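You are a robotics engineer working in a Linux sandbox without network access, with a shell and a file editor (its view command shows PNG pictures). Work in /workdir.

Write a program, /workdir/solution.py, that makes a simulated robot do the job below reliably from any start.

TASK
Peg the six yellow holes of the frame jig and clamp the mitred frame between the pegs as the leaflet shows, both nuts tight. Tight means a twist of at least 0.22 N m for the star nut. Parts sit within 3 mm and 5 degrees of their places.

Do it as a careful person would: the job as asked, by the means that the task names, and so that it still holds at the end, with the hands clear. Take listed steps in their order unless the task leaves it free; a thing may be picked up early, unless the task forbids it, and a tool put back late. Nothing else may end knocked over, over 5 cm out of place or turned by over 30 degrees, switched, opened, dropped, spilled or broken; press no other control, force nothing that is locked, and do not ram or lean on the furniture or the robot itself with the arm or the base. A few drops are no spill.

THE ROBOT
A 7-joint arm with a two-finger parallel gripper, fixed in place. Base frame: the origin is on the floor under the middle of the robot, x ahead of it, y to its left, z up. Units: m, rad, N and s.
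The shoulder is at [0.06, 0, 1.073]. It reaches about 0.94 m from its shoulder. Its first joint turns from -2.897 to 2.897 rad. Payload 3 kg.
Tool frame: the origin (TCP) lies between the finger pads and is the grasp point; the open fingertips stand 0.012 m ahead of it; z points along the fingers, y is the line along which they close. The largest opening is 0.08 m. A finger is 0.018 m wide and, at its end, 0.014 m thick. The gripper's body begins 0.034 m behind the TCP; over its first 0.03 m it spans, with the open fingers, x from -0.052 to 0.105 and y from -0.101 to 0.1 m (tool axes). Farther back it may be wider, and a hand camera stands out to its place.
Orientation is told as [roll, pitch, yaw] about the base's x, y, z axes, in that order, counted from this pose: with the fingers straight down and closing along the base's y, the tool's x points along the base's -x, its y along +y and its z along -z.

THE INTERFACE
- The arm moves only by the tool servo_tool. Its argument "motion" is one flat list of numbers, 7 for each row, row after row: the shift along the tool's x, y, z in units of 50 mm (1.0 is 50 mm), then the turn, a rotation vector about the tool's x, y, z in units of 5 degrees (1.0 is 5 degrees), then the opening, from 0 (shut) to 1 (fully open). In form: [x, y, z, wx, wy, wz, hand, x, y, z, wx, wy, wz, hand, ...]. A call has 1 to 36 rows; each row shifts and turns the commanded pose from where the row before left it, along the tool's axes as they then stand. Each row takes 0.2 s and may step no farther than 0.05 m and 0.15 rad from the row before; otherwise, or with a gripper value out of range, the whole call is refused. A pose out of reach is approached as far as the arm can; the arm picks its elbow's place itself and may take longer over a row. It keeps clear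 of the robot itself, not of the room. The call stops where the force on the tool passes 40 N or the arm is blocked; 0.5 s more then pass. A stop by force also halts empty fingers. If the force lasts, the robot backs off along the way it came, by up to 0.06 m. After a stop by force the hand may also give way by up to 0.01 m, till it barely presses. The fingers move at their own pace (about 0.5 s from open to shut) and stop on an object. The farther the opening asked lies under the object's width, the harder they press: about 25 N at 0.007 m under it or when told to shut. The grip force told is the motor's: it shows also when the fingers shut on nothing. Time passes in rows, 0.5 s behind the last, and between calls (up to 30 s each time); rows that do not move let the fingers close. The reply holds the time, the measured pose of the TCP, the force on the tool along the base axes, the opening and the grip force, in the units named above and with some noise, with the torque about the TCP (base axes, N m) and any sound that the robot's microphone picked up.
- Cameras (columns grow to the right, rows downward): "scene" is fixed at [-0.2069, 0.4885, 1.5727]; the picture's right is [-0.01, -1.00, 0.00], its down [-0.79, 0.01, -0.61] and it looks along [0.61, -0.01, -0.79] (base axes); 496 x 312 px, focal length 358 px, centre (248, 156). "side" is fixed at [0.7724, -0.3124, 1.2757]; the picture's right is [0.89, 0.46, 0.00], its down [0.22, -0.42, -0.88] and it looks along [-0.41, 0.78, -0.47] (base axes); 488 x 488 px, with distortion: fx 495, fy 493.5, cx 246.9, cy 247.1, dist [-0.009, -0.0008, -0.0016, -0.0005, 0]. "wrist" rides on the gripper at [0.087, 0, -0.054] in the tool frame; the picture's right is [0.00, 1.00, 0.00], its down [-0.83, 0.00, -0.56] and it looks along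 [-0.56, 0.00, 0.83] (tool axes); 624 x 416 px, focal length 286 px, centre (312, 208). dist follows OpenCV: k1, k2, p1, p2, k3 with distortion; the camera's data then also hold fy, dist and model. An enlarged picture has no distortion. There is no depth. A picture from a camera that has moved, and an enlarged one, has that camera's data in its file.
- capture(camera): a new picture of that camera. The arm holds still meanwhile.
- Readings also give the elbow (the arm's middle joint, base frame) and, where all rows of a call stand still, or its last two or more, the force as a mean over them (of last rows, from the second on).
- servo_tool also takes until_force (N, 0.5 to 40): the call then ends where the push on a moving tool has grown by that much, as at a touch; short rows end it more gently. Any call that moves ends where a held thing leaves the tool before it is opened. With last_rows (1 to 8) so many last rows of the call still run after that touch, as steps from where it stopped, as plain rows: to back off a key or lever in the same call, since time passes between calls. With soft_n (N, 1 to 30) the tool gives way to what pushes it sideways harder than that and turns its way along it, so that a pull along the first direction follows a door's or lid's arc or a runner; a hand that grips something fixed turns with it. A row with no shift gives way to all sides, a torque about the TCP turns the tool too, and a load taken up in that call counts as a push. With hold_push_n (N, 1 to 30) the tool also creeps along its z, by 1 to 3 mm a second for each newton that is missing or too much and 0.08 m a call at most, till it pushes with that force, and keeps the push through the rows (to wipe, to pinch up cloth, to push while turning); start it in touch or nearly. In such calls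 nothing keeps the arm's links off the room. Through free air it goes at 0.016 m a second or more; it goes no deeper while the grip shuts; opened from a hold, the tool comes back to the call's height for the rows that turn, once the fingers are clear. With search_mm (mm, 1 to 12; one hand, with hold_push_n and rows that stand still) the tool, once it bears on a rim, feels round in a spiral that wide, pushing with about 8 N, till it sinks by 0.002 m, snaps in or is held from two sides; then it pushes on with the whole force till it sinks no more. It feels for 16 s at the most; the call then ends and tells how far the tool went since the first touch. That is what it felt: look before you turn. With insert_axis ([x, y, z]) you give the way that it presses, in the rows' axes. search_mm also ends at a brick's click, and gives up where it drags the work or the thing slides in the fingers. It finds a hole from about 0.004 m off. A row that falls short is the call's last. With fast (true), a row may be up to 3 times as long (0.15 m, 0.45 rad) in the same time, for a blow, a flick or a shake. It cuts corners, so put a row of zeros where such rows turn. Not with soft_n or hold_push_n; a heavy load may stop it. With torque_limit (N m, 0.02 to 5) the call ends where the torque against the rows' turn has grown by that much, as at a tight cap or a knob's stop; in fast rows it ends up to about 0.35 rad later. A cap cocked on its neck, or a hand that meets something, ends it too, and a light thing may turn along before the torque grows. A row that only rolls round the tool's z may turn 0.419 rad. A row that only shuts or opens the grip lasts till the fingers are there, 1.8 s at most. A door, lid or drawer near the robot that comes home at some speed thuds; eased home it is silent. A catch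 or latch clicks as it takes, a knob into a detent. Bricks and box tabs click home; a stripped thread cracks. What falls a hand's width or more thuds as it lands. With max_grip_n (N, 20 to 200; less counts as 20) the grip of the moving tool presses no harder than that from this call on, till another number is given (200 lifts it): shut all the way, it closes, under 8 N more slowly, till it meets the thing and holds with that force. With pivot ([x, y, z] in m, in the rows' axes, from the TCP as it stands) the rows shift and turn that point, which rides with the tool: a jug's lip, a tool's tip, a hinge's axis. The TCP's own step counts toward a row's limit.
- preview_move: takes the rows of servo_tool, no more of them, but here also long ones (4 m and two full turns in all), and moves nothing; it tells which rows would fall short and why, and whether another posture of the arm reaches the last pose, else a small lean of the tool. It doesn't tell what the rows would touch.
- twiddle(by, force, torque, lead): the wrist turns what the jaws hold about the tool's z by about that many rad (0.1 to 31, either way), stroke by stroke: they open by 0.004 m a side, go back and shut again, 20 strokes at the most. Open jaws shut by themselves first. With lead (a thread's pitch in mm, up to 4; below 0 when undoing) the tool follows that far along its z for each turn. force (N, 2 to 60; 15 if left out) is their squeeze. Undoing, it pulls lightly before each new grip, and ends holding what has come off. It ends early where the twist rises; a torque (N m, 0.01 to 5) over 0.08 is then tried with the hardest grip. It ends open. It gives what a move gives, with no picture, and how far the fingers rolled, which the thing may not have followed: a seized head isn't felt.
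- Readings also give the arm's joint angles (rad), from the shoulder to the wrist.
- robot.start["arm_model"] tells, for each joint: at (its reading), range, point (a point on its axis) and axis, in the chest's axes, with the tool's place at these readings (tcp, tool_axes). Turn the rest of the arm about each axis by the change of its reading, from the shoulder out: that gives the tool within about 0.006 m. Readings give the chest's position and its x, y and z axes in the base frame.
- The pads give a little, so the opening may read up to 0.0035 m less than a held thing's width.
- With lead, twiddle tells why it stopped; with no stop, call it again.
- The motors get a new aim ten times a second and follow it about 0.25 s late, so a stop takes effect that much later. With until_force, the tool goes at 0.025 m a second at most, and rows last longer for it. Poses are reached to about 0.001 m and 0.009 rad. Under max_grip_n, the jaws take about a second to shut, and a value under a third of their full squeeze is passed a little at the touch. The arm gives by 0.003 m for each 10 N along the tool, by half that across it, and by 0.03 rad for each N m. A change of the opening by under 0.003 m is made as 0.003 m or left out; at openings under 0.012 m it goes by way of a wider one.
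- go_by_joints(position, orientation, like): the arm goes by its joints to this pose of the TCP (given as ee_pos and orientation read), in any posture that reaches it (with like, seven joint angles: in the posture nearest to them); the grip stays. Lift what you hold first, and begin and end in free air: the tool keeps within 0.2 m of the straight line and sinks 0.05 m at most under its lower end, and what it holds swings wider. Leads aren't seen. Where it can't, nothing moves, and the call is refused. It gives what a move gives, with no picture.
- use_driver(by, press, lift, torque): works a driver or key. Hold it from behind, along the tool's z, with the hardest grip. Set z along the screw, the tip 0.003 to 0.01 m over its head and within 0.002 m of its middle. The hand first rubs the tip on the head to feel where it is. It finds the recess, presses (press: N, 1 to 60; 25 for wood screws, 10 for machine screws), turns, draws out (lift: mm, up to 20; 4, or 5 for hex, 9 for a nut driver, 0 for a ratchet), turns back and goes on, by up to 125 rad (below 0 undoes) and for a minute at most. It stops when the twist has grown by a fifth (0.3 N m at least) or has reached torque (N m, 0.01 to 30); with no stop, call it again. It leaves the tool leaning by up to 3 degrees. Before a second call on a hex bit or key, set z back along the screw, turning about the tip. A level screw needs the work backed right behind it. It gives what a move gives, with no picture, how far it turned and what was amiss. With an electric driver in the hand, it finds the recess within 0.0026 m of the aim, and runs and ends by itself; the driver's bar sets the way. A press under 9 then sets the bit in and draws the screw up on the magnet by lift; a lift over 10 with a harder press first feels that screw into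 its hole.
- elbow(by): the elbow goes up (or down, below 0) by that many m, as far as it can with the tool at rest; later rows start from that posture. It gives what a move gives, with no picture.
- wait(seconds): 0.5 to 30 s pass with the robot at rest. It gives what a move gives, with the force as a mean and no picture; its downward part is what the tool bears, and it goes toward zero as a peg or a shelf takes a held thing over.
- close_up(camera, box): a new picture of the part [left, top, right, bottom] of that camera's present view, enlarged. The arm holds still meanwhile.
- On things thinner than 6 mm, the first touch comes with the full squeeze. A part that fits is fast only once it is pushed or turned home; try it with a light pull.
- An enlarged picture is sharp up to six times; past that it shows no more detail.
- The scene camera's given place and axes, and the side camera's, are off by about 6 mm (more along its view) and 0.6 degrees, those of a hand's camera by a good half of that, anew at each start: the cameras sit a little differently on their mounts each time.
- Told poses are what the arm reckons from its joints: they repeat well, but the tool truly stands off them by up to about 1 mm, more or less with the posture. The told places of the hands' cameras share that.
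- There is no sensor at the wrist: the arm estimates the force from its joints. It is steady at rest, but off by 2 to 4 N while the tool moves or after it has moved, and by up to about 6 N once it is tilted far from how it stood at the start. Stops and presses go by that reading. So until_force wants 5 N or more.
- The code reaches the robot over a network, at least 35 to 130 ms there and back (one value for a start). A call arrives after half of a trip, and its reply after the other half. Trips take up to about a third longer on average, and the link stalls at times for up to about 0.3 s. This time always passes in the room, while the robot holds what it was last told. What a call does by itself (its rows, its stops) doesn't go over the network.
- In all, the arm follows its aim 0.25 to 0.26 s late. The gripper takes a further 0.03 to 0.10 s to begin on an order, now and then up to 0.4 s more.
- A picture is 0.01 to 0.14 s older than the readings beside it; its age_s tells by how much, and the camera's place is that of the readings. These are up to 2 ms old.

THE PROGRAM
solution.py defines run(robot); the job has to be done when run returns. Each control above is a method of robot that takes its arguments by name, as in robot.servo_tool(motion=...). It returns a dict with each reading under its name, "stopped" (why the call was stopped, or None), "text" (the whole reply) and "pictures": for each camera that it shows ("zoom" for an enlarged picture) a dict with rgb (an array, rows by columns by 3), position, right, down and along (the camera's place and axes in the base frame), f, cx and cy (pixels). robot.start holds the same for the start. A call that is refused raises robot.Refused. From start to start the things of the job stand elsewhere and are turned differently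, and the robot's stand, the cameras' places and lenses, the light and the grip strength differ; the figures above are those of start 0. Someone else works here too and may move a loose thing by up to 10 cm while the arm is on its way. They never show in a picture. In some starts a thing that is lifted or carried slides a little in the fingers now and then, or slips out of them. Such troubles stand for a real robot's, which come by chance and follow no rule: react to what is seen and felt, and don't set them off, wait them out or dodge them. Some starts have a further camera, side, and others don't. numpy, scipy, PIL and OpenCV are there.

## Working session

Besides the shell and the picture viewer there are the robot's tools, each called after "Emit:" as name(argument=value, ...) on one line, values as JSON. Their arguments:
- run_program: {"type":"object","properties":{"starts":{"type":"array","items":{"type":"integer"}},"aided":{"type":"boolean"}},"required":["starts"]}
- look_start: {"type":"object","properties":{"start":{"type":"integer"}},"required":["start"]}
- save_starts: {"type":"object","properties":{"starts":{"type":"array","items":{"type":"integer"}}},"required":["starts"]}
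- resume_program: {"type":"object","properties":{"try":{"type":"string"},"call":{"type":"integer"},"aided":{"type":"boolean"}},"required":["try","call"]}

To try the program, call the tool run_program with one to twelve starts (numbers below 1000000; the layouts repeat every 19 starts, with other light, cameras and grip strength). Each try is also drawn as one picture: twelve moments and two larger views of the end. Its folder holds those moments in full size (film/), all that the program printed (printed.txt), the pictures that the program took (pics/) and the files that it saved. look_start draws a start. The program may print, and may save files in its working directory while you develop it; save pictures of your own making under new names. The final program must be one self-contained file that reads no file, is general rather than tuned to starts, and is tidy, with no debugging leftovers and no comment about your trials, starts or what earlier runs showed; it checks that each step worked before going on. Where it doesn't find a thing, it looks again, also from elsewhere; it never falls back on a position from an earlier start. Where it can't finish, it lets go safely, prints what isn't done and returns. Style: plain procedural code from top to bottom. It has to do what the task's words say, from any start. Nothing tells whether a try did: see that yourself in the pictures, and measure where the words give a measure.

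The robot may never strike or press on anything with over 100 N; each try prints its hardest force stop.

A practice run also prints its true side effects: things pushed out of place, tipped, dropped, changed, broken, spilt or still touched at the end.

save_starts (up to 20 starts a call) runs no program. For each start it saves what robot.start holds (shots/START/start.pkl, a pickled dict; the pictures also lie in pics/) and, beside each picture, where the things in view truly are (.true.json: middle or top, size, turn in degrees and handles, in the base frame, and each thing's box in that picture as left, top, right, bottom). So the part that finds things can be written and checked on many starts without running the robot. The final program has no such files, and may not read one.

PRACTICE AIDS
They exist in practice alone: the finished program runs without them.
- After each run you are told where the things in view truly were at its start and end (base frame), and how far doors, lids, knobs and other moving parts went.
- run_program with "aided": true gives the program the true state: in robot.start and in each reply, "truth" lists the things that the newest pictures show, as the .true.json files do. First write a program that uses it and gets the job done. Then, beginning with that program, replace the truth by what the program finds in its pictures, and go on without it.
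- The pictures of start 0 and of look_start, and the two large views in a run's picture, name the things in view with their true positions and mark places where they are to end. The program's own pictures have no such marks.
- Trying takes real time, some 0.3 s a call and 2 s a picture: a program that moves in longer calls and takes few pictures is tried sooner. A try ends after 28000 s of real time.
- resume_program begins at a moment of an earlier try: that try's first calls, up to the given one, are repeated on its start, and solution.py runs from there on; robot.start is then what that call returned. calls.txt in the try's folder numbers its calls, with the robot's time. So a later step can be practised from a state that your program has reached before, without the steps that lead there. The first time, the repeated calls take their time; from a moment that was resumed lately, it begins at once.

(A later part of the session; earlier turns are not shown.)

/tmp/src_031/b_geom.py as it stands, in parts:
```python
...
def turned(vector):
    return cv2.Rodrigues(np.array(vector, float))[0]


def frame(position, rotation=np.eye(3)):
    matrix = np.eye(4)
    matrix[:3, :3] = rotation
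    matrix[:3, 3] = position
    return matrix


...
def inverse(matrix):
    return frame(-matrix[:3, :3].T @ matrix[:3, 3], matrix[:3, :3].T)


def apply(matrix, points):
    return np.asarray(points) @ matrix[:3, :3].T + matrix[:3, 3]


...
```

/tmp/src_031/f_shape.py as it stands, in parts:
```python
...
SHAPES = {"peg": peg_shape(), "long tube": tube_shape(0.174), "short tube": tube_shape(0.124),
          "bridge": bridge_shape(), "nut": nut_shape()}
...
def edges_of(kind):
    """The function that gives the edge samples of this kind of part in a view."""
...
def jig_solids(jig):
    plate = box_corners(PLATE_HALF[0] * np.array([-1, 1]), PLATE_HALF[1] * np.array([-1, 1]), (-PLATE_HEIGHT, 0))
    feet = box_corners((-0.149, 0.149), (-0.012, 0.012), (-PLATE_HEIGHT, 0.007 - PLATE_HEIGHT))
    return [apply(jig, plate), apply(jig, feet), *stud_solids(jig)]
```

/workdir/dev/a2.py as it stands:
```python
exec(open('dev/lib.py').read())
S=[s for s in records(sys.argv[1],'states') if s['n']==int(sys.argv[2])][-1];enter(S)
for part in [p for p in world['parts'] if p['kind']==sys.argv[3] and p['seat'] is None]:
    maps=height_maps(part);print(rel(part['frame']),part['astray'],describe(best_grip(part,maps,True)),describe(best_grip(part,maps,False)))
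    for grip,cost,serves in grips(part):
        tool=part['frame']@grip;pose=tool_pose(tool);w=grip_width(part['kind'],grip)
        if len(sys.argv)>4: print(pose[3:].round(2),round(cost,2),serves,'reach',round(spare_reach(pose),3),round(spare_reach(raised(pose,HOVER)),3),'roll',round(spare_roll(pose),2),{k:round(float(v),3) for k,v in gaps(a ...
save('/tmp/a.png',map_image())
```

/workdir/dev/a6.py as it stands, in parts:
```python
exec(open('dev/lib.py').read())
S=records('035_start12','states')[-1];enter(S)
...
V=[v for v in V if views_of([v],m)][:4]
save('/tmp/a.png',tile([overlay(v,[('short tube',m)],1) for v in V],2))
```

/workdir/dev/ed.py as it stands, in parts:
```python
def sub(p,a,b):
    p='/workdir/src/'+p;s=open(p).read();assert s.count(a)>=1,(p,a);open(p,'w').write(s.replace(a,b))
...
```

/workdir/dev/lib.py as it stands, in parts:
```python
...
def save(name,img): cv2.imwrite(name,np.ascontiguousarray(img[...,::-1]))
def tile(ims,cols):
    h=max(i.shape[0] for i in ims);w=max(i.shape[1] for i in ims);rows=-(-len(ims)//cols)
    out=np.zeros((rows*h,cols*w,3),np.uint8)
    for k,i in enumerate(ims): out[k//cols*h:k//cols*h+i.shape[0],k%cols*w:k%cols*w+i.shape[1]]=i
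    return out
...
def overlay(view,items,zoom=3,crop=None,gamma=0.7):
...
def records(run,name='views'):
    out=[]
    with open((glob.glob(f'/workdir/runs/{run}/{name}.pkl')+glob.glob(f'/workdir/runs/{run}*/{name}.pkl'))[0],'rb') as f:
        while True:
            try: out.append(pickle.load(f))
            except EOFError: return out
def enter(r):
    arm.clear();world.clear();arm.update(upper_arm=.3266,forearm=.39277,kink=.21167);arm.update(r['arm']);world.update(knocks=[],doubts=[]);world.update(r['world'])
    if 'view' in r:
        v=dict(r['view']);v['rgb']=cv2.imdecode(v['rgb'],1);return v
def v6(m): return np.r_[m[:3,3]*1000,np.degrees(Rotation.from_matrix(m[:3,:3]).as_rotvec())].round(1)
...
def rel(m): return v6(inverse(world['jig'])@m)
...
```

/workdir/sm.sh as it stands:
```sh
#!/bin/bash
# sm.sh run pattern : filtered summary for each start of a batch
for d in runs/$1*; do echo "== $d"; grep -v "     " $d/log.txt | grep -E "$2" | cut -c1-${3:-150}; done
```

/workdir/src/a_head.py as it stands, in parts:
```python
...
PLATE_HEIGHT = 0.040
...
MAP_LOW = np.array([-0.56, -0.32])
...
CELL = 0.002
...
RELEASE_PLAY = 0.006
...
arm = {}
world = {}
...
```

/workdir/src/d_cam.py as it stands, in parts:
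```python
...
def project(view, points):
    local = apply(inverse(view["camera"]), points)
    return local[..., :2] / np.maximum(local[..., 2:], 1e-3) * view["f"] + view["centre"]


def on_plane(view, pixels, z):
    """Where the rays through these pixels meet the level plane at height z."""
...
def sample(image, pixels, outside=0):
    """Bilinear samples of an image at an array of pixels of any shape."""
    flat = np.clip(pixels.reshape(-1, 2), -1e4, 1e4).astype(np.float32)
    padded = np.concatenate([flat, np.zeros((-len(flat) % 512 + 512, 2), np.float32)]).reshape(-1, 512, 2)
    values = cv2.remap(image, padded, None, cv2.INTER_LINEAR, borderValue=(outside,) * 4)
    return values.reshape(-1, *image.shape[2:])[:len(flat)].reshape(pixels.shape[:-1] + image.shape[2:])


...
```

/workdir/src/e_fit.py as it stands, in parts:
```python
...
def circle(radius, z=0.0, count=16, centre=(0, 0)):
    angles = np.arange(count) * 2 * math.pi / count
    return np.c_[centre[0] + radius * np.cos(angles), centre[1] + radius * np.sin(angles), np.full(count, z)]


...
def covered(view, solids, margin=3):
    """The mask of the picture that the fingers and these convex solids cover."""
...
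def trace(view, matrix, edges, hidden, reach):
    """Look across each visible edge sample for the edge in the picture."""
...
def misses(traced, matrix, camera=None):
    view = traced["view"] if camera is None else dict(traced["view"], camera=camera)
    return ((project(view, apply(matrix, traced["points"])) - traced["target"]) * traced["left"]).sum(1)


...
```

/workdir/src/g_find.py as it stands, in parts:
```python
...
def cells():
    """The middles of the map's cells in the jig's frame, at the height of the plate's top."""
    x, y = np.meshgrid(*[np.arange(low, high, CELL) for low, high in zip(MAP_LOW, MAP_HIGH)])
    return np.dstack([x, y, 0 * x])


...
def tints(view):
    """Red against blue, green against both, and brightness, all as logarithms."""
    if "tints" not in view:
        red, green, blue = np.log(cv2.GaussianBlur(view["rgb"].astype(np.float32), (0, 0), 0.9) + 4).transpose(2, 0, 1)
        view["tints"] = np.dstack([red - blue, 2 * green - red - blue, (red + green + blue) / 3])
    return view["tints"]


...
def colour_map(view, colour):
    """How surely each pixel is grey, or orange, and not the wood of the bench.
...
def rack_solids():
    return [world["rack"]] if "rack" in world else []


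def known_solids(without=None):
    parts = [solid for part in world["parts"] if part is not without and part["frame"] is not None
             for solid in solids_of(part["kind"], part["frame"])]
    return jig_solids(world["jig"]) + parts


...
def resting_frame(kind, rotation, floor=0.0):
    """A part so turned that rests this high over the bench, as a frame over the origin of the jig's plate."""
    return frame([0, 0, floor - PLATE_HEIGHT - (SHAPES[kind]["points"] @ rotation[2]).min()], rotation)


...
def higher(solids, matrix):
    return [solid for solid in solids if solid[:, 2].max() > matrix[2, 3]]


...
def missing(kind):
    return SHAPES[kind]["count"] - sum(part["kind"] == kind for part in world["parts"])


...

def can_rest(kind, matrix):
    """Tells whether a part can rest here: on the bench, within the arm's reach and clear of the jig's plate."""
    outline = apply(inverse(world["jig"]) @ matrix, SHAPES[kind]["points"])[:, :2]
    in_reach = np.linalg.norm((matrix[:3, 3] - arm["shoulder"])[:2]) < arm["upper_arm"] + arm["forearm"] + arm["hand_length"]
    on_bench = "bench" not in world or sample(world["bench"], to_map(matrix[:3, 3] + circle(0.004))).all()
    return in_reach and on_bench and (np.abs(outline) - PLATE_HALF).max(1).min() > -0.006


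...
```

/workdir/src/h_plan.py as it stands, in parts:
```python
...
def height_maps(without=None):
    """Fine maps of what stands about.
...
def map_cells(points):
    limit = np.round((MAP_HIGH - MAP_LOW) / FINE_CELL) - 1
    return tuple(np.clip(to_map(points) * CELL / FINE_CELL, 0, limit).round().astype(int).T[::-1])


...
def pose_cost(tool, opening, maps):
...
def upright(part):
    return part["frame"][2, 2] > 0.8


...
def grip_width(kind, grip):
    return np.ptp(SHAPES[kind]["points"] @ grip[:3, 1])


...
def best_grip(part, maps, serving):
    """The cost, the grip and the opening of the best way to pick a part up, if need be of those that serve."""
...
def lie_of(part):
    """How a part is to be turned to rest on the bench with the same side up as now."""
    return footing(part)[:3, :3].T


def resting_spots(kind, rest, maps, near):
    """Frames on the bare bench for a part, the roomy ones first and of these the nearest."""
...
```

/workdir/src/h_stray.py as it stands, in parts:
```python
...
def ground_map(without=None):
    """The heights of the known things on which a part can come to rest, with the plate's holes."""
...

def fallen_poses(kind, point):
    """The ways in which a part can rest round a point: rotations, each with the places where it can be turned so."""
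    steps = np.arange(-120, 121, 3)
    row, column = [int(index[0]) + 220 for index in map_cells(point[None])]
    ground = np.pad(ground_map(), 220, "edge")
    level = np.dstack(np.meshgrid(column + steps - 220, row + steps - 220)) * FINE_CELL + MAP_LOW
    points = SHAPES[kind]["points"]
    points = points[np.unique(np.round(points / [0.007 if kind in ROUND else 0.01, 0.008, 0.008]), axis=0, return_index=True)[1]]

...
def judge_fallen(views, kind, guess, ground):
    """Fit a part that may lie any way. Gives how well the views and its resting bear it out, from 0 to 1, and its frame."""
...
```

```bash
cd /workdir && for s in 61 62 63; do ./sm.sh 054_start$s "TROUBLE|FALLEN|FOUND|PICK (bridge|nut|short|long)|PICK peg \([^)]*[0-9]{2}\.[0-9] -?[0-9]+\.[0-9] -?[0-9]+\.[0-9]\)|PUT|STROKE|SWIV" 110 | sed -n 1,32p | sed 's/  [0-9]*s$//; s/TROUBLE//'; done
```

```text
== runs/054_start61
[42 t60]  the peg slipped out of the fingers
[59 t90] FALLEN peg 5 0.45 (-66.2 81 37.8 11.6 73.9 -15.7) 0.27
[79 t123] FOUND peg (-195 -92.2 -8.3 0 0 0) 1.0 
[89 t146] FALLEN peg 5 0.92 (-98.2 90.8 25 0.2 0 0) 1.0
[138 t219]  the peg slipped out of the fingers
[144 t227] FOUND peg (-114.1 367.6 -27.5 -84.2 58.2 84.2) 0.0 
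[154 t250] FALLEN short tube 5 0.61 (23.8 -109.7 -23.9 1.5 0 179.9) 1.0
[154 t250] FOUND short tube (-306.7 -126.2 -30.1 0 0 -171.8) 1.0 
[167 t276] SWIVEL False
[167 t276]  there is no way to grip a peg
[184 t308] FALLEN peg 5 0.71 (-107.8 -77.6 11.4 28.8 85.8 -29.2) 0.01
[215 t364] FALLEN peg 5 0.77 (-107.9 -77.6 11.5 28.5 85.5 -29.1) 0.02
[215 t364]  there is no way to grip a peg
[231 t399] FALLEN peg 5 0.72 (-108 -77.7 11.5 28.8 85.9 -28.9) 0.01
[261 t453] FALLEN peg 5 0.69 (-107.7 -77.7 11.9 28.1 85.2 -28.9) 0.03
[261 t453]  there is no way to grip a peg
[277 t487] FALLEN peg 5 0.6 (-107.8 -77.7 12.1 27.8 84.7 -28.8) 0.04
[307 t540] FALLEN peg 5 0.64 (-107.8 -77.7 11.7 28.4 85.5 -28.9) 0.02
[307 t540]  there is no way to grip a peg
[323 t575] FALLEN peg 5 0.56 (-108.1 -77.8 10.9 29.1 86.1 -29.2) 0.01
[353 t629] FALLEN peg 5 0.59 (-107.8 -77.7 11.7 28.1 84.9 -29) 0.03
[384 t683] FALLEN peg 5 0.53 (-107.6 -77.6 12 28.9 85.4 -29.5) 0.02
[415 t738] FALLEN peg 5 0.52 (222.8 -60.2 -22.4 25.1 81 -28.1) 0.11
[415 t738]  there is no way to grip a peg
[431 t773] FALLEN peg 5 0.52 (84.8 73.8 13.2 67.9 6.8 -164.6) 0.71
[461 t828] FALLEN peg 5 0.51 (-108.1 -77.8 11.4 28.7 86.3 -28.9) 0.01
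[491 t879] FALLEN peg 5 0.56 (-150.4 106.7 -24.2 -127.8 2.8 124.2) -0.03
[521 t934] FALLEN peg 5 0.54 (222.8 -60.3 -23.3 25.2 80.7 -28.3) 0.11
[521 t934]  there is no way to grip a peg
[537 t969] FALLEN peg 5 0.55 (158.8 -79.9 -22.9 68.5 65.8 -72.4) 0.06
[567 t1024] FALLEN peg 5 0.49 (-108 -77.7 11.5 28.4 85.4 -29.1) 0.02
== runs/054_start62
[55 t90]  the peg slipped out of the fingers
[62 t99] FOUND peg (-195 -139.5 -8.4 0 0 0) 1.0 
[70 t112]  the peg slipped out of the fingers
[76 t120] FOUND peg (-157.1 -23.6 -27.6 -86.7 56.1 86.7) 0.0 
[98 t151]  the peg slipped out of the fingers
[114 t183] FALLEN peg 5 0.5 (100.3 -20.1 -5.6 11.7 -0.8 0) 0.98
[114 t183] FALLEN short tube 5 0.42 (28.7 -112 -42.3 0 5 -0.7) 1.0
[114 t183] FOUND short tube (-247 -130.1 -30 71.3 -66 -66) 0.0 
[135 t228] FOUND short tube (-248.8 -134.4 -30.8 0 0 93.6) 1.0 
[145 t254] FALLEN peg 5 0.46 (-108.3 30.9 9 28.9 92.5 -26) -0.1
[177 t309] FALLEN peg 5 0.91 (-194.9 23.9 8.9 -0.1 0.1 0) 1.0
[204 t351] SWIVEL False
[204 t351]  there is no way to grip a peg
[221 t383] FALLEN peg 5 0.49 (-103.3 35 8.3 56.1 79.2 -54) -0.04
[221 t383] FOUND peg (-155.9 -23.8 -27.6 -86.9 55.9 86.9) -0.0 
[221 t383] SWIVEL False
[221 t383]  there is no way to grip a peg
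[237 t420] FALLEN peg 5 0.51 (-103.7 35.6 7.3 56.1 80.1 -53.1) -0.05
[267 t475] FALLEN peg 5 0.45 (-108.5 31.4 7.9 28.9 88.9 -27.8) -0.04
[297 t532] FALLEN peg 5 0.46 (49.4 -72 6.4 6.5 10.5 0) 0.98
[329 t588] FALLEN peg 5 0.49 (212.6 113.5 -16.2 86.3 78 -64.7) -0.29
[329 t588]  there is no way to grip a peg
[335 t602] FOUND peg (-160.8 -15.5 -27.5 47.4 80.7 -47.4) -0.0 
[335 t602] SWIVEL False
[335 t602]  there is no way to grip a peg
[351 t635] FALLEN peg 5 0.42 (212.2 113.4 -16.2 85.6 78.2 -64.2) -0.28
[381 t690] FALLEN peg 5 0.46 (-56.5 83.6 7.6 41.8 84.6 -40.5) -0.03
[411 t743] FALLEN peg 5 0.46 (-157 -23.3 -29.8 -85.5 55.5 87.2) 0.02
[442 t799] FALLEN peg 5 0.43 (212.5 113.5 -16.4 86.9 78.7 -64.1) -0.3
[442 t799]  a peg is missing
[448 t813] FOUND peg (-158.5 -18.4 -27.5 -92.1 51.1 92.1) -0.0 
== runs/054_start63
[41 t61]  the peg slipped out of the fingers
[57 t90] FALLEN peg 5 0.63 (45.4 183.9 -27.7 0.1 94.8 -0.1) -0.08
[87 t147] FALLEN peg 5 0.45 (-9.1 -32.4 11.1 -1.7 98.1 2.3) -0.14
[87 t147] SWIVEL False
[87 t147]  there is no way to grip a peg
[103 t183] FALLEN peg 5 0.53 (-10.1 -32.3 11 -1.1 82 1.1) 0.14
[103 t183] FOUND peg (270 180.7 -27.5 -42.9 82.4 42.9) 0.0 
[137 t235]  the peg slipped out of the fingers
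[153 t265] FALLEN peg 5 0.7 (-10.5 -32.2 10.5 -1.7 89.6 1.7) 0.01
[153 t265] FOUND peg (-143.5 -27.1 -27.5 116.1 20.9 -116.1) -0.0 
[184 t323] FALLEN peg 5 0.49 (-9.9 -32.6 11 -2.3 88.8 3.1) 0.02
[215 t378] FALLEN peg 5 0.57 (53 -77.4 6.7 -6.2 11.1 0) 0.98
[245 t434] FALLEN peg 5 0.44 (278.4 116.1 -19.9 -8.4 84.7 9.6) 0.09
[253 t449]  the peg is not where it was
[269 t479] FALLEN peg 5 0.49 (64.4 -172.4 -23.1 94.9 23.6 -123.8) 0.26
[299 t535] FALLEN peg 5 0.44 (56.1 84.1 7 97.3 50.5 -91.9) -0.06
[329 t588] FALLEN peg 5 0.43 (-138.7 -15.6 -17.9 -88.4 98.7 44) -0.59
[359 t643] FALLEN peg 5 0.44 (279.7 114 -23 2 83.7 -2) 0.11
[366 t657] PUT peg (200 -50 -27.4 0 89.6 0)
[372 t666] PICK peg (64.4 -172.4 -23.1 94.9 23.6 -123.8) grip (0 0 13 -109.4 0.1 142.8) 0.04099997134259514
[387 t687] PUT peg (175 -175 -25.8 0.1 74.9 0.1)
[415 t736]  the peg is not where it was
[421 t745] FOUND bridge (142.2 -175.2 -32.9 0 0 0.6) 1.0 
[431 t768] FALLEN peg 5 0.51 (111.7 -177.3 -25.2 -134.3 4.4 115.4) -0.15
[461 t824] FALLEN peg 5 0.43 (-108.1 30.7 9 28.8 93.3 -25.5) -0.11
[491 t878] FALLEN peg 5 0.49 (52.1 -77.6 7.7 -5.9 11 0) 0.98
[521 t935] FALLEN peg 5 0.48 (279.9 111.6 -22.5 -1.5 76.7 1.1) 0.23
[521 t935]  there is no way to grip a peg
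[537 t970] FALLEN peg 5 0.48 (279.6 110.8 -20.8 -2.9 79.7 2.2) 0.18
[568 t1028] FALLEN peg 5 0.44 (-108.9 30.9 7.1 27.3 90.4 -25.6) -0.06
[600 t1082] FALLEN peg 5 0.53 (52.8 -77.5 7 -6.2 11.2 0) 0.98
```

```bash
cd /workdir && cat > /tmp/t5.py <<'E'
exec(open('dev/lib.py').read())
ims=[]
for run,n,pose in (('050_start58',98,(-155.7,9.1,-28,-76.4,74.9,65.9)),('054_start61',184,(-107.8,-77.6,11.4,28.8,85.8,-29.2)),('054_start63',153,(-143.5,-27.1,-27.5,116.1,20.9,-116.1))):
    RR=[r for r in records(run) if r['n']<=n][-5:];views=[enter(r) for r in RR]
    m=world['jig']@frame(np.array(pose[:3])/1000,turned(np.radians(pose[3:])))
    merit,m=judge_fallen(views,'peg',m,ground_map());print(merit,rel(m))
    for v in views[:4]:
        u=project(v,m[None,:3,3])[0];im=overlay(v,[],8,None,0.8)
        e=edges_of('peg')(v,m);t=trace(v,m,e,covered(v,[]),2);miss=misses(t,m)
        for (x,y),w,d in zip((project(v,apply(m,t['points']))+0.5)*8-0.5,t['weight'],miss):
            cv2.circle(im,(int(x),int(y)),2,(0,255,0) if w>0.5 and abs(d)<1 else (255,0,0) if w>0.5 else (0,0,255),-1)
        x,y=(u*8).astype(int);ims.append(cv2.resize(im[max(y-280,0):y+280,max(x-280,0):x+280],(330,330),interpolation=cv2.INTER_AREA))
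save('/tmp/a.png',tile(ims,4))
E
python /tmp/t5.py
```

```text
0.538924414312722 [-155.7    9.2  -27.7  -78.7   76.1   65.5]
0.7144060250450454 [-107.8  -77.6   11.4   28.8   85.9  -29.1]
0.4156990836784244 [-142.4  -28.2  -27.2  119.3   15.  -119.8]
```

View /tmp/a.png

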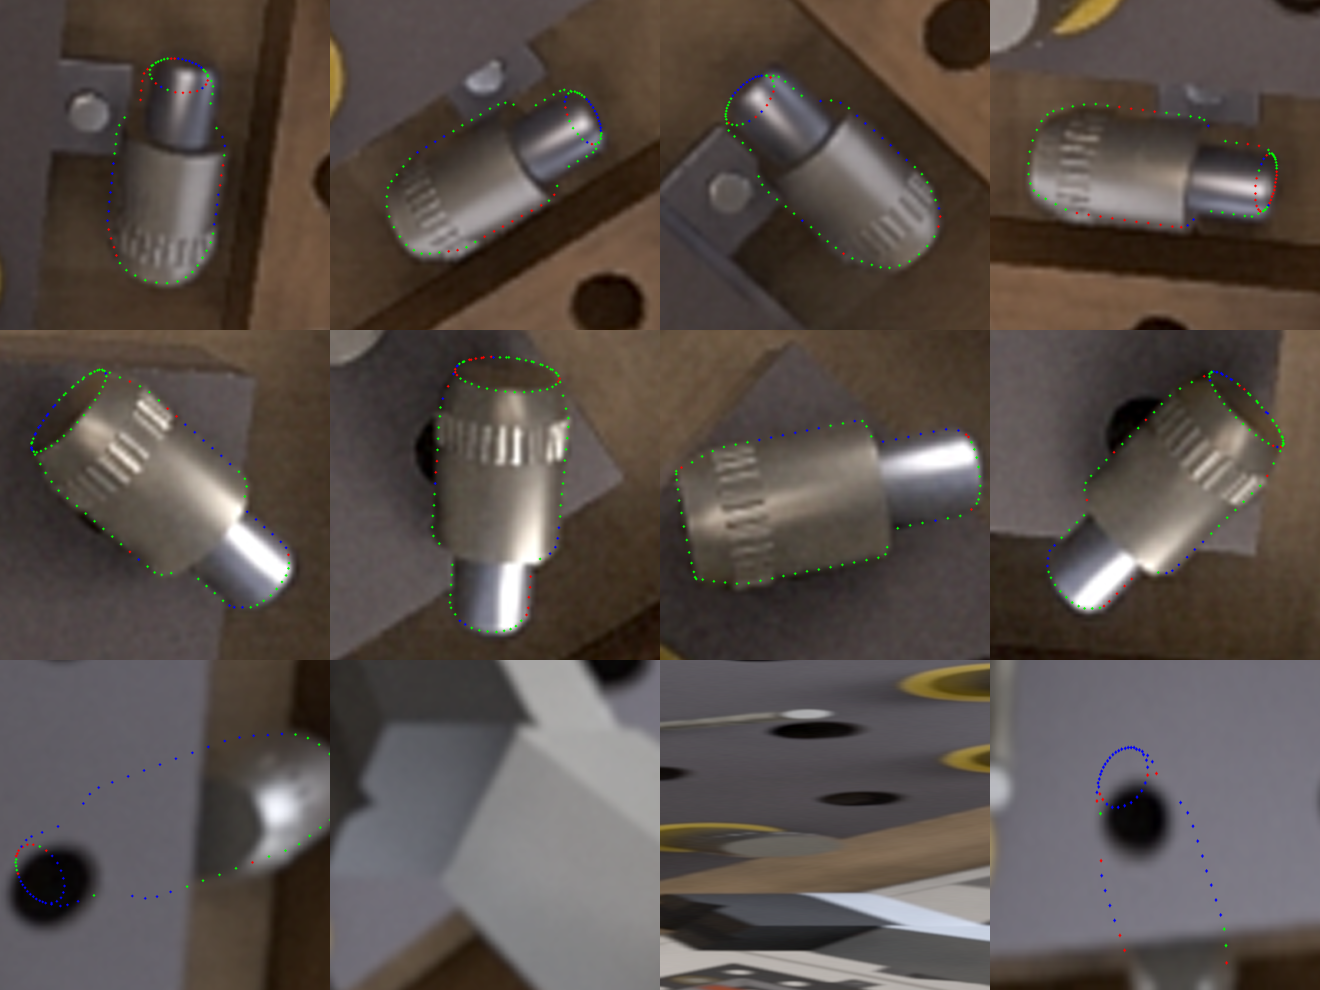

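```bash
cd /workdir && cat > /tmp/t6.py <<'E'
exec(open('dev/lib.py').read())
run=sys.argv[1];n0=int(sys.argv[2])
RR=records(run);first=[enter(r) for r in RR[:10]]
later=[r for r in RR if r['n']>n0 and 'survey_views' in r['tag']][:10]
ims=[]
for a,r in zip(first,later):
    b=enter(r);a['camera']=a['told']@arm['mount']
    print(r['n'],v6(inverse(a['told'])@b['told']))
    K=np.array([[a['f'],0,a['centre'][0]],[0,a['f'],a['centre'][1]],[0,0,1]])
    px=np.dstack(np.meshgrid(np.arange(624),np.arange(416)))
    ta=sample(tints(a),project(a,on_plane(b,px,world['jig'][2,3]-0.03)));tb=tints(b)
    d=np.abs(tb-ta-np.median(tb-ta,axis=(0,1)))
    ims.append(np.clip(d*[600,400,400],0,255).astype(np.uint8))
save('/tmp/a.png',tile([ims[k] for k in (0,4,6,7,8,9)],2))
E
python /tmp/t6.py 054_start62 114
```

```text
116 [-3.3 -4.8 11.9 -0.  -0.5  0.9]
118 [-3.  -9.1 12.5 -0.  -0.4  0.8]
120 [ -4.4 -11.8  10.2   0.3   0.    0.9]
123 [ -4.8 -11.9   8.8  -0.2  -0.5   0.9]
125 [-5.6 -8.6  9.9 -0.2 -0.5  0.9]
127 [-6.  -5.4 12.4 -0.2 -0.4  0.6]
129 [-4.7 -0.9 13.  -0.1 -0.2  0.7]
131 [-3.2 -0.8 12.3  0.4 -0.1  0.8]
133 [-0.4 -0.6 13.3  0.3 -0.3  0.9]
135 [  3.5 -11.2   8.9  -0.1  -0.3   0.8]
```

View /tmp/a.png

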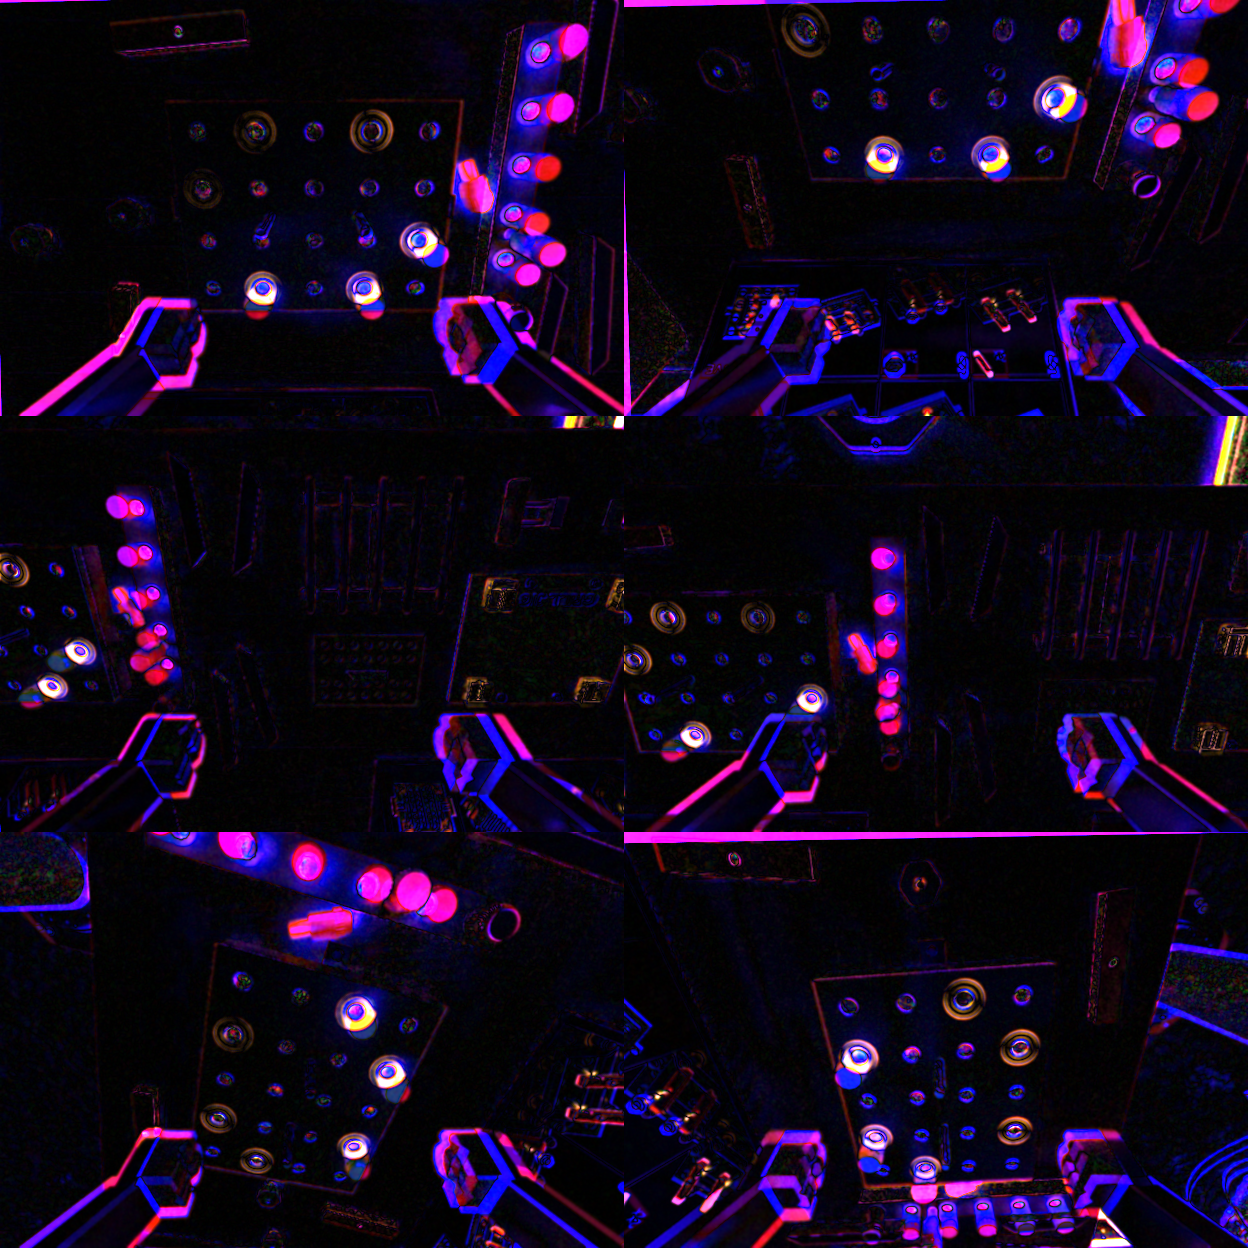

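```bash
cd /workdir && grep -n "NEXT" runs/054_start61/log.txt | sed -n 12,16p; python dev/a2.py 054_start61 215 peg v | head -24 | cut -c1-170; for s in 64 65 66 67; do ./sm.sh 054_start$s "TROUBLE|FALLEN peg 5 0.[6-9]|FOUND|PUT|STROKE|SWIV" 100 | sed -n 1,14p | sed 's/  [0-9]*s$//; s/TROUBLE//'; done
```

```text
205:[215 t364] NEXT peg real 436
206:[215 t364] NEXT peg real 436
239:[261 t453] NEXT peg real 541
240:[261 t453] NEXT peg real 541
273:[307 t540] NEXT peg real 644
[-107.9  -77.6   11.5   28.5   85.5  -29.1] True NONE c1.6 s-7 p1.55 o41
[ 0.   -0.    4.85] 1.0 False reach 0.327 0.333 roll -0.25 {'narrow': -0.002, 'wide': -0.002, 'foot': 0.042, 'top': 0.042}
[ 0.   -0.    4.85] 1.5 False reach 0.327 0.333 roll -0.25 {'narrow': 0.003, 'wide': 0.003, 'foot': 0.047, 'top': 0.047}
[ 0.   -0.12  4.85] 1.12 False reach 0.309 0.314 roll -0.25 {'narrow': -0.001, 'wide': -0.002, 'foot': 0.042, 'top': 0.042}
[ 0.   -0.12  4.85] 1.62 False reach 0.31 0.314 roll -0.25 {'narrow': 0.003, 'wide': 0.002, 'foot': 0.046, 'top': 0.046}
[0.   0.12 4.85] 1.12 False reach 0.342 0.35 roll -0.25 {'narrow': 0.0, 'wide': -0.001, 'foot': 0.042, 'top': 0.042}
[0.   0.12 4.85] 1.62 False reach 0.343 0.35 roll -0.25 {'narrow': 0.004, 'wide': 0.003, 'foot': 0.046, 'top': 0.046}
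[ 0.   -0.25  4.85] 1.25 False reach 0.289 0.293 roll -0.25 {'narrow': -0.0, 'wide': -0.002, 'foot': 0.042, 'top': 0.042}
[ 0.   -0.25  4.85] 1.75 False reach 0.289 0.293 roll -0.25 {'narrow': 0.003, 'wide': 0.001, 'foot': 0.045, 'top': 0.045}
[0.   0.25 4.85] 1.25 False reach 0.356 0.366 roll -0.25 {'narrow': 0.002, 'wide': -0.004, 'foot': 0.042, 'top': 0.042}
[0.   0.25 4.85] 1.75 False reach 0.357 0.366 roll -0.25 {'narrow': 0.005, 'wide': -0.001, 'foot': 0.045, 'top': 0.045}
[ 0.   -0.4   4.85] 1.4 False reach 0.264 0.267 roll -0.25 {'narrow': -0.001, 'wide': -0.001, 'foot': 0.042, 'top': 0.042}
[ 0.   -0.4   4.85] 1.9 False reach 0.264 0.267 roll -0.25 {'narrow': 0.002, 'wide': 0.002, 'foot': 0.044, 'top': 0.044}
[0.   0.4  4.85] 1.4 False reach 0.369 0.381 roll -0.25 {'narrow': 0.002, 'wide': -0.009, 'foot': 0.042, 'top': 0.042}
[0.   0.4  4.85] 1.9 False reach 0.37 0.381 roll -0.25 {'narrow': 0.004, 'wide': -0.007, 'foot': 0.044, 'top': 0.044}
[0.   0.55 4.85] 1.55 False reach 0.378 0.392 roll -0.25 {'narrow': -0.004, 'wide': -0.011, 'foot': 0.042, 'top': 0.042}
[0.   0.55 4.85] 2.05 False reach 0.379 0.393 roll -0.25 {'narrow': -0.002, 'wide': -0.009, 'foot': 0.044, 'top': 0.044}
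[0.   0.7  4.85] 1.7 False reach 0.383 0.4 roll -0.25 {'narrow': -0.01, 'wide': -0.013, 'foot': 0.042, 'top': 0.042}
[0.   0.7  4.85] 2.2 False reach 0.384 0.401 roll -0.25 {'narrow': -0.008, 'wide': -0.011, 'foot': 0.044, 'top': 0.044}
[0.   0.8  4.85] 0.4 True reach 0.385 0.403 roll -0.25 {'narrow': -0.012, 'wide': -0.015, 'foot': 0.042, 'top': 0.042}
[0.   0.8  4.85] 2.3 False reach 0.386 0.404 roll -0.25 {'narrow': -0.01, 'wide': -0.013, 'foot': 0.044, 'top': 0.044}
[0.   0.9  4.85] 0.2 True reach 0.385 0.405 roll -0.25 {'narrow': -0.015, 'wide': -0.017, 'foot': 0.042, 'top': 0.042}
[0.   0.9  4.85] 2.4 False reach 0.386 0.406 roll -0.25 {'narrow': -0.012, 'wide': -0.015, 'foot': 0.044, 'top': 0.044}
[-0.    0.    1.71] 1.0 False reach 0.327 0.333 roll 2.83 {'narrow': -0.002, 'wide': -0.002, 'foot': 0.042, 'top': 0.042}
== runs/054_start64
[41 t56]  the peg slipped out of the fingers
[57 t85] FOUND peg (-165.3 -28.3 -27.5 -0.4 90 0.4) 0.0 
[62 t98]  the fingers came down on something at the peg
[79 t129] FALLEN peg 5 0.76 (-150 -27.3 -20.7 -85.1 -2.7 152.6) 0.53
[86 t146] PUT peg (-275 0 -20.7 -67.2 24.6 116.6)
[113 t182]  the peg slipped out of the fingers
[119 t190] FOUND peg (-277.6 2.9 -27.6 -100.7 42 100.7) -0.0 
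[129 t211] FOUND peg (-163.6 14.4 -27.6 -69.3 69.3 69.3) 0.0 
[150 t242]  the peg slipped out of the fingers
[166 t271] FALLEN peg 5 0.86 (-27.2 -72 26 0 0.5 -144) 1.0
[180 t291] SWIVEL False
[180 t291]  there is no way to grip a peg
[217 t354] FOUND peg (-277.6 3.2 -27.6 -100.8 41.8 100.8) 0.0 
== runs/054_start65
[28 t43]  the peg slipped out of the fingers
[104 t180] FALLEN peg 5 0.61 (-143.2 -83.5 -26.8 -56.5 83.7 50.2) -0.11
[134 t236] SWIVEL False
[134 t236]  there is no way to grip a peg
[256 t472] PUT peg (175 -150 -27.5 0 90.1 0)
[270 t491]  the peg slipped out of the fingers
[277 t501] FOUND peg (-194 -92.6 -8.1 0 0 0) 1.0 
[309 t556] FOUND bridge (207.9 -149.3 -32.7 0 0 -0.3) 1.0 
[379 t691] SWIVEL False
[379 t691]  there is no way to grip a peg
[415 t759] FOUND peg (-194.6 4.1 -8.3 0 0 0) 1.0 
[509 t927]  the peg slipped out of the fingers
[629 t1143] PUT peg (250 -25 -25.3 -74.7 74.6 65.6)
== runs/054_start66
[69 t102]  the peg slipped out of the fingers
[106 t167] FOUND peg (-194.6 -91.9 -8.3 0 0 0) 1.0 
[190 t331] PUT peg (200 -125 -26.8 0 92.2 0)
[217 t371]  the peg slipped out of the fingers
[253 t444] FOUND bridge (231.2 -124.5 -32.4 0 0 0.7) 1.0 
[337 t602] PUT peg (125 -175 -26.6 0.1 92.9 0.1)
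[351 t632]  the peg is not where it was
[357 t641] FOUND bridge (92.4 -173.5 -32.8 0 0 -0.2) 1.0 
[472 t857] PUT peg (250 -150 -27 -97.2 40.3 103.6)
[486 t881]  the peg is not where it was
[492 t890] FOUND bridge (227.6 -126.5 -32.8 0 0 135) 1.0 
[600 t1101]  the peg is not where it was
[720 t1329] PUT peg (275 -75 -23.8 -113.2 48 90.9)
== runs/054_start67
[55 t77]  the peg slipped out of the fingers
[71 t106] FALLEN peg 5 0.85 (-113.7 9.8 25.7 -0.1 -0.1 0) 1.0
[106 t156]  the peg slipped out of the fingers
[122 t185] FALLEN peg 5 0.76 (-137.2 -78.8 -26 -58.6 71.3 61.7) 0.06
[122 t185] SWIVEL False
[122 t185]  there is no way to grip a peg
[138 t220] FALLEN peg 5 0.7 (-137.1 -78.8 -25.9 -58.5 71.4 61.6) 0.06
[168 t274] SWIVEL False
[168 t274]  there is no way to grip a peg
[184 t310] FOUND peg (-336.5 -202.4 -8 0 0 0) 1.0 
[205 t342]  the peg is not where it was
[311 t526] FALLEN peg 5 0.63 (182.6 110.6 -24.9 -123.3 2.3 129) 0.05
[333 t568] FOUND bridge (159 125.9 -32.5 0 0 150.1) 1.0 Traceback (most recent call last):
  File "/workdir/dev/a2.py", line 7, in <module>
    if len(sys.argv)>4: print(pose[3:].round(2),round(cost,2),serves,'reach',round(spare_reach(pose),3),round(spare_reach(raised(pose,HOVER)),3),'roll',round(spare_roll(pose),2),{k:round(float(v),3) for k,v in gaps(apply(tool,hand_points(w+0.005)),maps).items()})
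                        ~~~~~^^^^^^^^^^^^^^^^^^^^^^^^^^^^^^^^^^^^^^^^^^^^^^^^^^^^^^^^^^^^^^^^^^^^^^^^^^^^^^^^^^^^^^^^^^^^^^^^^^^^^^^^^^^^^^^^^^^^^^^^^^^^^^^^^^^^^^^^^^^^^^^^^^^^^^^^^^^^^^^^^^^^^^^^^^^^^^^^^^^^^^^^^^^^^^^^^^^^^^^^^^^^^^^^^^^^^^^^^^^^^^^^^^^^^^^^^^
BrokenPipeError: [Errno 32] Broken pipe
```

```bash
cd /workdir && cat > /tmp/t7.py <<'E'
exec(open('dev/lib.py').read())
S=[s for s in records(sys.argv[1],'states') if s['n']==int(sys.argv[2])][-1];enter(S)
for part in [p for p in world['parts'] if p['kind']=='peg' and p['seat'] is None and not upright(p)]:
    maps=height_maps(part);c,grip,o=best_grip(part,maps,False);print(rel(part['frame']),c,None if grip is None else v6(grip))
    if grip is None: continue
    kind='peg';rot=lie_of(part)
    spots=resting_spots(kind, resting_frame(kind, rot), maps, part['frame'][:3,3]);print(len(spots))
    k=0
    for m in spots:
        pc=pose_cost(m @ grip, grip_width(kind, grip) + RELEASE_PLAY, maps)
        if pc<1.2:
            k+=1;print(rel(m),round(pc,2),best_grip(dict(kind=kind,frame=m),maps,True)[0])
            if k>5:break
    print(k)
E
python /tmp/t7.py 054_start61 215;  python /tmp/t7.py 054_start64 180
```

```text
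[-107.9  -77.6   11.5   28.5   85.5  -29.1] 1.576738462721769 [ -7.    0.   13.1 128.5  -0.  126. ]
1221
[  25.  -150.   -27.3    0.    88.9    0. ] 0.01 inf
[  25.  -150.   -27.3  126.    -0.  -128.5] 0.01 inf
[  25.  -175.   -27.3    0.    88.9    0. ] 0.05 inf
[  25.  -175.   -27.3  126.    -0.  -128.5] 0.05 inf
[  50.  -150.   -27.3    0.    88.9    0. ] 0.0 inf
[  50.  -150.   -27.3  126.    -0.  -128.5] 0.01 inf
6
[-277.6    2.9  -27.6 -100.7   42.   100.7] 1.0705068138797604 [-2.5  0.  13.   0.  90.  -0. ]
1302
[-275.    -0.   -27.5  -35.2   84.9   35.2] 0.0 inf
[-275.    -0.   -27.5  -69.3   69.3   69.3] 0.0 6.801985704857925
[-275.    -0.   -27.5 -100.8   41.8  100.8] 0.0 inf
[-275.    -0.   -27.5  100.8   41.8 -100.8] 0.0 11.356449114542599
[-275.    -0.   -27.5   69.3   69.3  -69.3] 0.0 inf
[-275.    -0.   -27.5  127.3   -0.  -127.3] 0.0 7.501419033032217
6
[-162.2   16.1  -27.6  -67.4   70.5   67.4] inf None
```

```bash
cd /workdir && cp -r src /tmp/src_050 && cat > /tmp/e.py <<'E'
exec(open('dev/ed.py').read())
sub('g_find.py','''def can_rest(kind, matrix):''','''def mark_changes(view, before):
    """Note in a view how surely each pixel shows a thing that an earlier view from its place did not, and if it can tell.

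    Where a part lay in the earlier view, wood is expected now.
    """
    pixels = np.dstack(np.meshgrid(*map(np.arange, view["rgb"].shape[1::-1])))
    earlier = project(before, on_plane(view, pixels, world["jig"][2, 3] - 0.02))
    change = tints(view) - sample(tints(before), earlier)
    change = np.linalg.norm((change - np.median(change, (0, 1))) * [1, 0.6, 0.45], axis=2)
    not_wood, vacated = np.maximum(colour_map(view, "grey"), colour_map(view, "orange")), sample(before["parts"], earlier, 1)
    tells = 1 - vacated * covered(view, jig_solids(world["jig"]))
    view["change"] = np.float32(np.dstack([np.where(vacated, not_wood, np.clip((change - 0.08) / 0.1, 0, 1)) * tells, tells]))


def novelty(points):
    """How surely something has come to each of these points since the first survey; a half where no view tells."""
    fixed = len(jig_solids(world["jig"]))
    solids = known_solids()[fixed:] + higher(known_solids()[:fixed] + rack_solids(), frame(points.reshape(-1, 3).mean(0)))
    sums = np.array([0.35, 0.7])
    for view in world["second survey"]:
        sums = sums + sample(view["change"] * (1 - covered(view, solids, 2))[..., None], project(view, points))
    return sums[..., 0] / sums[..., 1]


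def can_rest(kind, matrix):''')
sub('h_stray.py','''def fallen_poses(kind, point):''','''def novelty_map():
    """For each cell of the map, how surely something new rests there."""
    grid = cells()
    ground = ground_map()[map_cells(apply(world["jig"], grid).reshape(-1, 3))].reshape(grid.shape[:2])
    layers = [cv2.blur(novelty(apply(world["jig"], grid + [0, 0, z])), (6, 6)) * (np.abs(z - ground - 0.02) < 0.016)
              for z in np.arange(0.01, 0.1, 0.008) - PLATE_HEIGHT]
    return np.max(layers, 0) * (world["bench"] > 0) * (world["leaflets"] < 0.03)


def fallen_poses(kind, point):''')
E
python /tmp/e.py
cat > /tmp/t8.py <<'E'
exec(open('dev/lib.py').read())
ims=[]
for run,n0 in eval(sys.argv[1]):
    RR=records(run);SS=records(run,'states');first=[enter(r) for r in RR[:10]];enter(SS[0])
    for a in first:
        a['camera']=a['told']@arm['mount'];a['parts']=covered(a,known_solids()[4:],4)
    later=[r for r in RR if r['n']>n0 and 'survey_views' in r['tag']][:10]
    views=[enter(r) for r in later];world.update({k:SS[0]['world'][k] for k in ('bench','clutter','leaflets')})
    t=time.time()
    for a,b in zip(first,views): mark_changes(b,a)
    world['second survey']=views;t1=time.time()
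    m=novelty_map();print(run,n0,[k for k in SHAPES if missing(k)],round(t1-t,1),round(time.time()-t1,1),[(*((MAP_LOW+CELL*c[::-1])*1000).round().astype(int).tolist(),round(float(m[tuple(c)]),2)) for c in np.argwhere((m==ndimage.maximum_filter(m,15))&(m>0.55))][:9])
    ims.append(cv2.applyColorMap(np.uint8(m[::-1][60:330,80:480]*255),cv2.COLORMAP_JET)[...,::-1])
save('/tmp/a.png',tile(ims,3))
E
python /tmp/t8.py "[('054_start62',114),('054_start61',59),('054_start61',184),('054_start63',57),('054_start63',153),('054_start65',28),('054_start66',69),('054_start66',217),('054_start67',138),('049_start302',291),('050_start58',98),('049_start37',180)]"
```

```text
054_start62 114 ['peg'] 0.4 1.0 [(-526, -220, 0.7), (546, -216, 0.68), (50, -74, 0.65), (-144, -34, 0.65), (-168, -24, 0.74), (558, -24, 0.64), (558, 6, 0.59), (-192, 28, 0.9), (-84, 30, 0.62)]
054_start61 59 ['peg'] 0.4 0.9 [(-262, -102, 0.56), (-192, -92, 0.91), (100, -74, 0.56), (-134, -36, 0.69), (538, -30, 0.69), (556, -24, 0.65), (2, 24, 0.55), (-100, 26, 0.56), (50, 76, 0.56)]
054_start61 184 ['peg'] 0.3 0.9 [(-352, -142, 0.62), (-306, -136, 0.57), (-242, -118, 0.85), (-224, -92, 0.76), (-100, -76, 0.93), (-4, -74, 0.82), (50, -74, 0.59), (100, -74, 0.58), (-26, -70, 0.8)]
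054_start63 57 ['peg'] 0.3 0.9 [(-560, -226, 0.77), (-558, -226, 0.77), (-524, -226, 0.76), (-166, -222, 0.57), (558, -88, 0.66), (-46, -74, 0.65), (52, -74, 0.72), (530, -70, 0.59), (558, -44, 0.71)]
054_start63 153 ['peg'] 0.3 0.9 [(-560, -226, 0.77), (-558, -226, 0.77), (-526, -226, 0.77), (-166, -224, 0.55), (558, -88, 0.56), (-46, -74, 0.64), (52, -74, 0.73), (530, -68, 0.63), (-134, -34, 0.79)]
054_start65 28 ['peg'] 0.3 0.9 [(-198, -98, 0.77), (-148, -96, 0.93), (304, -70, 0.6), (558, -20, 0.68), (464, 276, 0.6), (468, 294, 0.61), (504, 300, 0.58), (-486, 320, 0.59), (-486, 350, 0.7)]
054_start66 69 ['peg'] 0.4 0.9 [(204, -222, 0.57), (-546, -220, 0.81), (-200, -220, 0.68), (542, -220, 0.59), (-184, -136, 0.72), (-196, -90, 0.9), (558, -18, 0.63), (-96, 12, 0.69), (88, 56, 0.56)]
054_start66 217 ['peg', 'bridge'] 0.3 0.9 [(204, -222, 0.56), (-546, -220, 0.81), (542, -220, 0.55), (-204, -180, 0.89), (-274, -156, 0.57), (-182, -138, 0.7), (186, -130, 0.93), (186, -128, 0.93), (188, -128, 0.93)]
054_start67 138 ['peg'] 0.4 1.0 [(-536, -222, 0.64), (-144, -98, 0.93), (-48, -74, 0.57), (52, -74, 0.59), (-146, -60, 0.92), (554, -36, 0.6), (90, -14, 0.68), (102, 26, 0.58), (-114, 32, 0.66)]
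049_start302 291 ['nut'] 0.3 0.9 [(-290, -168, 0.87), (-72, -168, 0.62), (-34, -74, 0.59), (2, -74, 0.77), (102, -74, 0.74), (34, -66, 0.76), (2, -36, 0.87), (-28, -32, 0.82), (64, -32, 0.89)]
050_start58 98 ['peg'] 0.3 0.9 [(-244, -222, 0.71), (-204, -222, 0.57), (-540, -220, 0.56), (540, -220, 0.66), (-44, -76, 0.59), (56, -76, 0.72), (104, -76, 0.58), (116, -26, 0.59), (558, -18, 0.75)]
049_start37 180 ['nut'] 0.4 1.0 [(-158, -236, 0.56), (-286, -206, 0.58), (558, -92, 0.57), (-100, -74, 0.58), (2, -74, 0.79), (102, -74, 0.73), (-24, -68, 0.71), (24, -60, 0.68), (530, -50, 0.72)]
```

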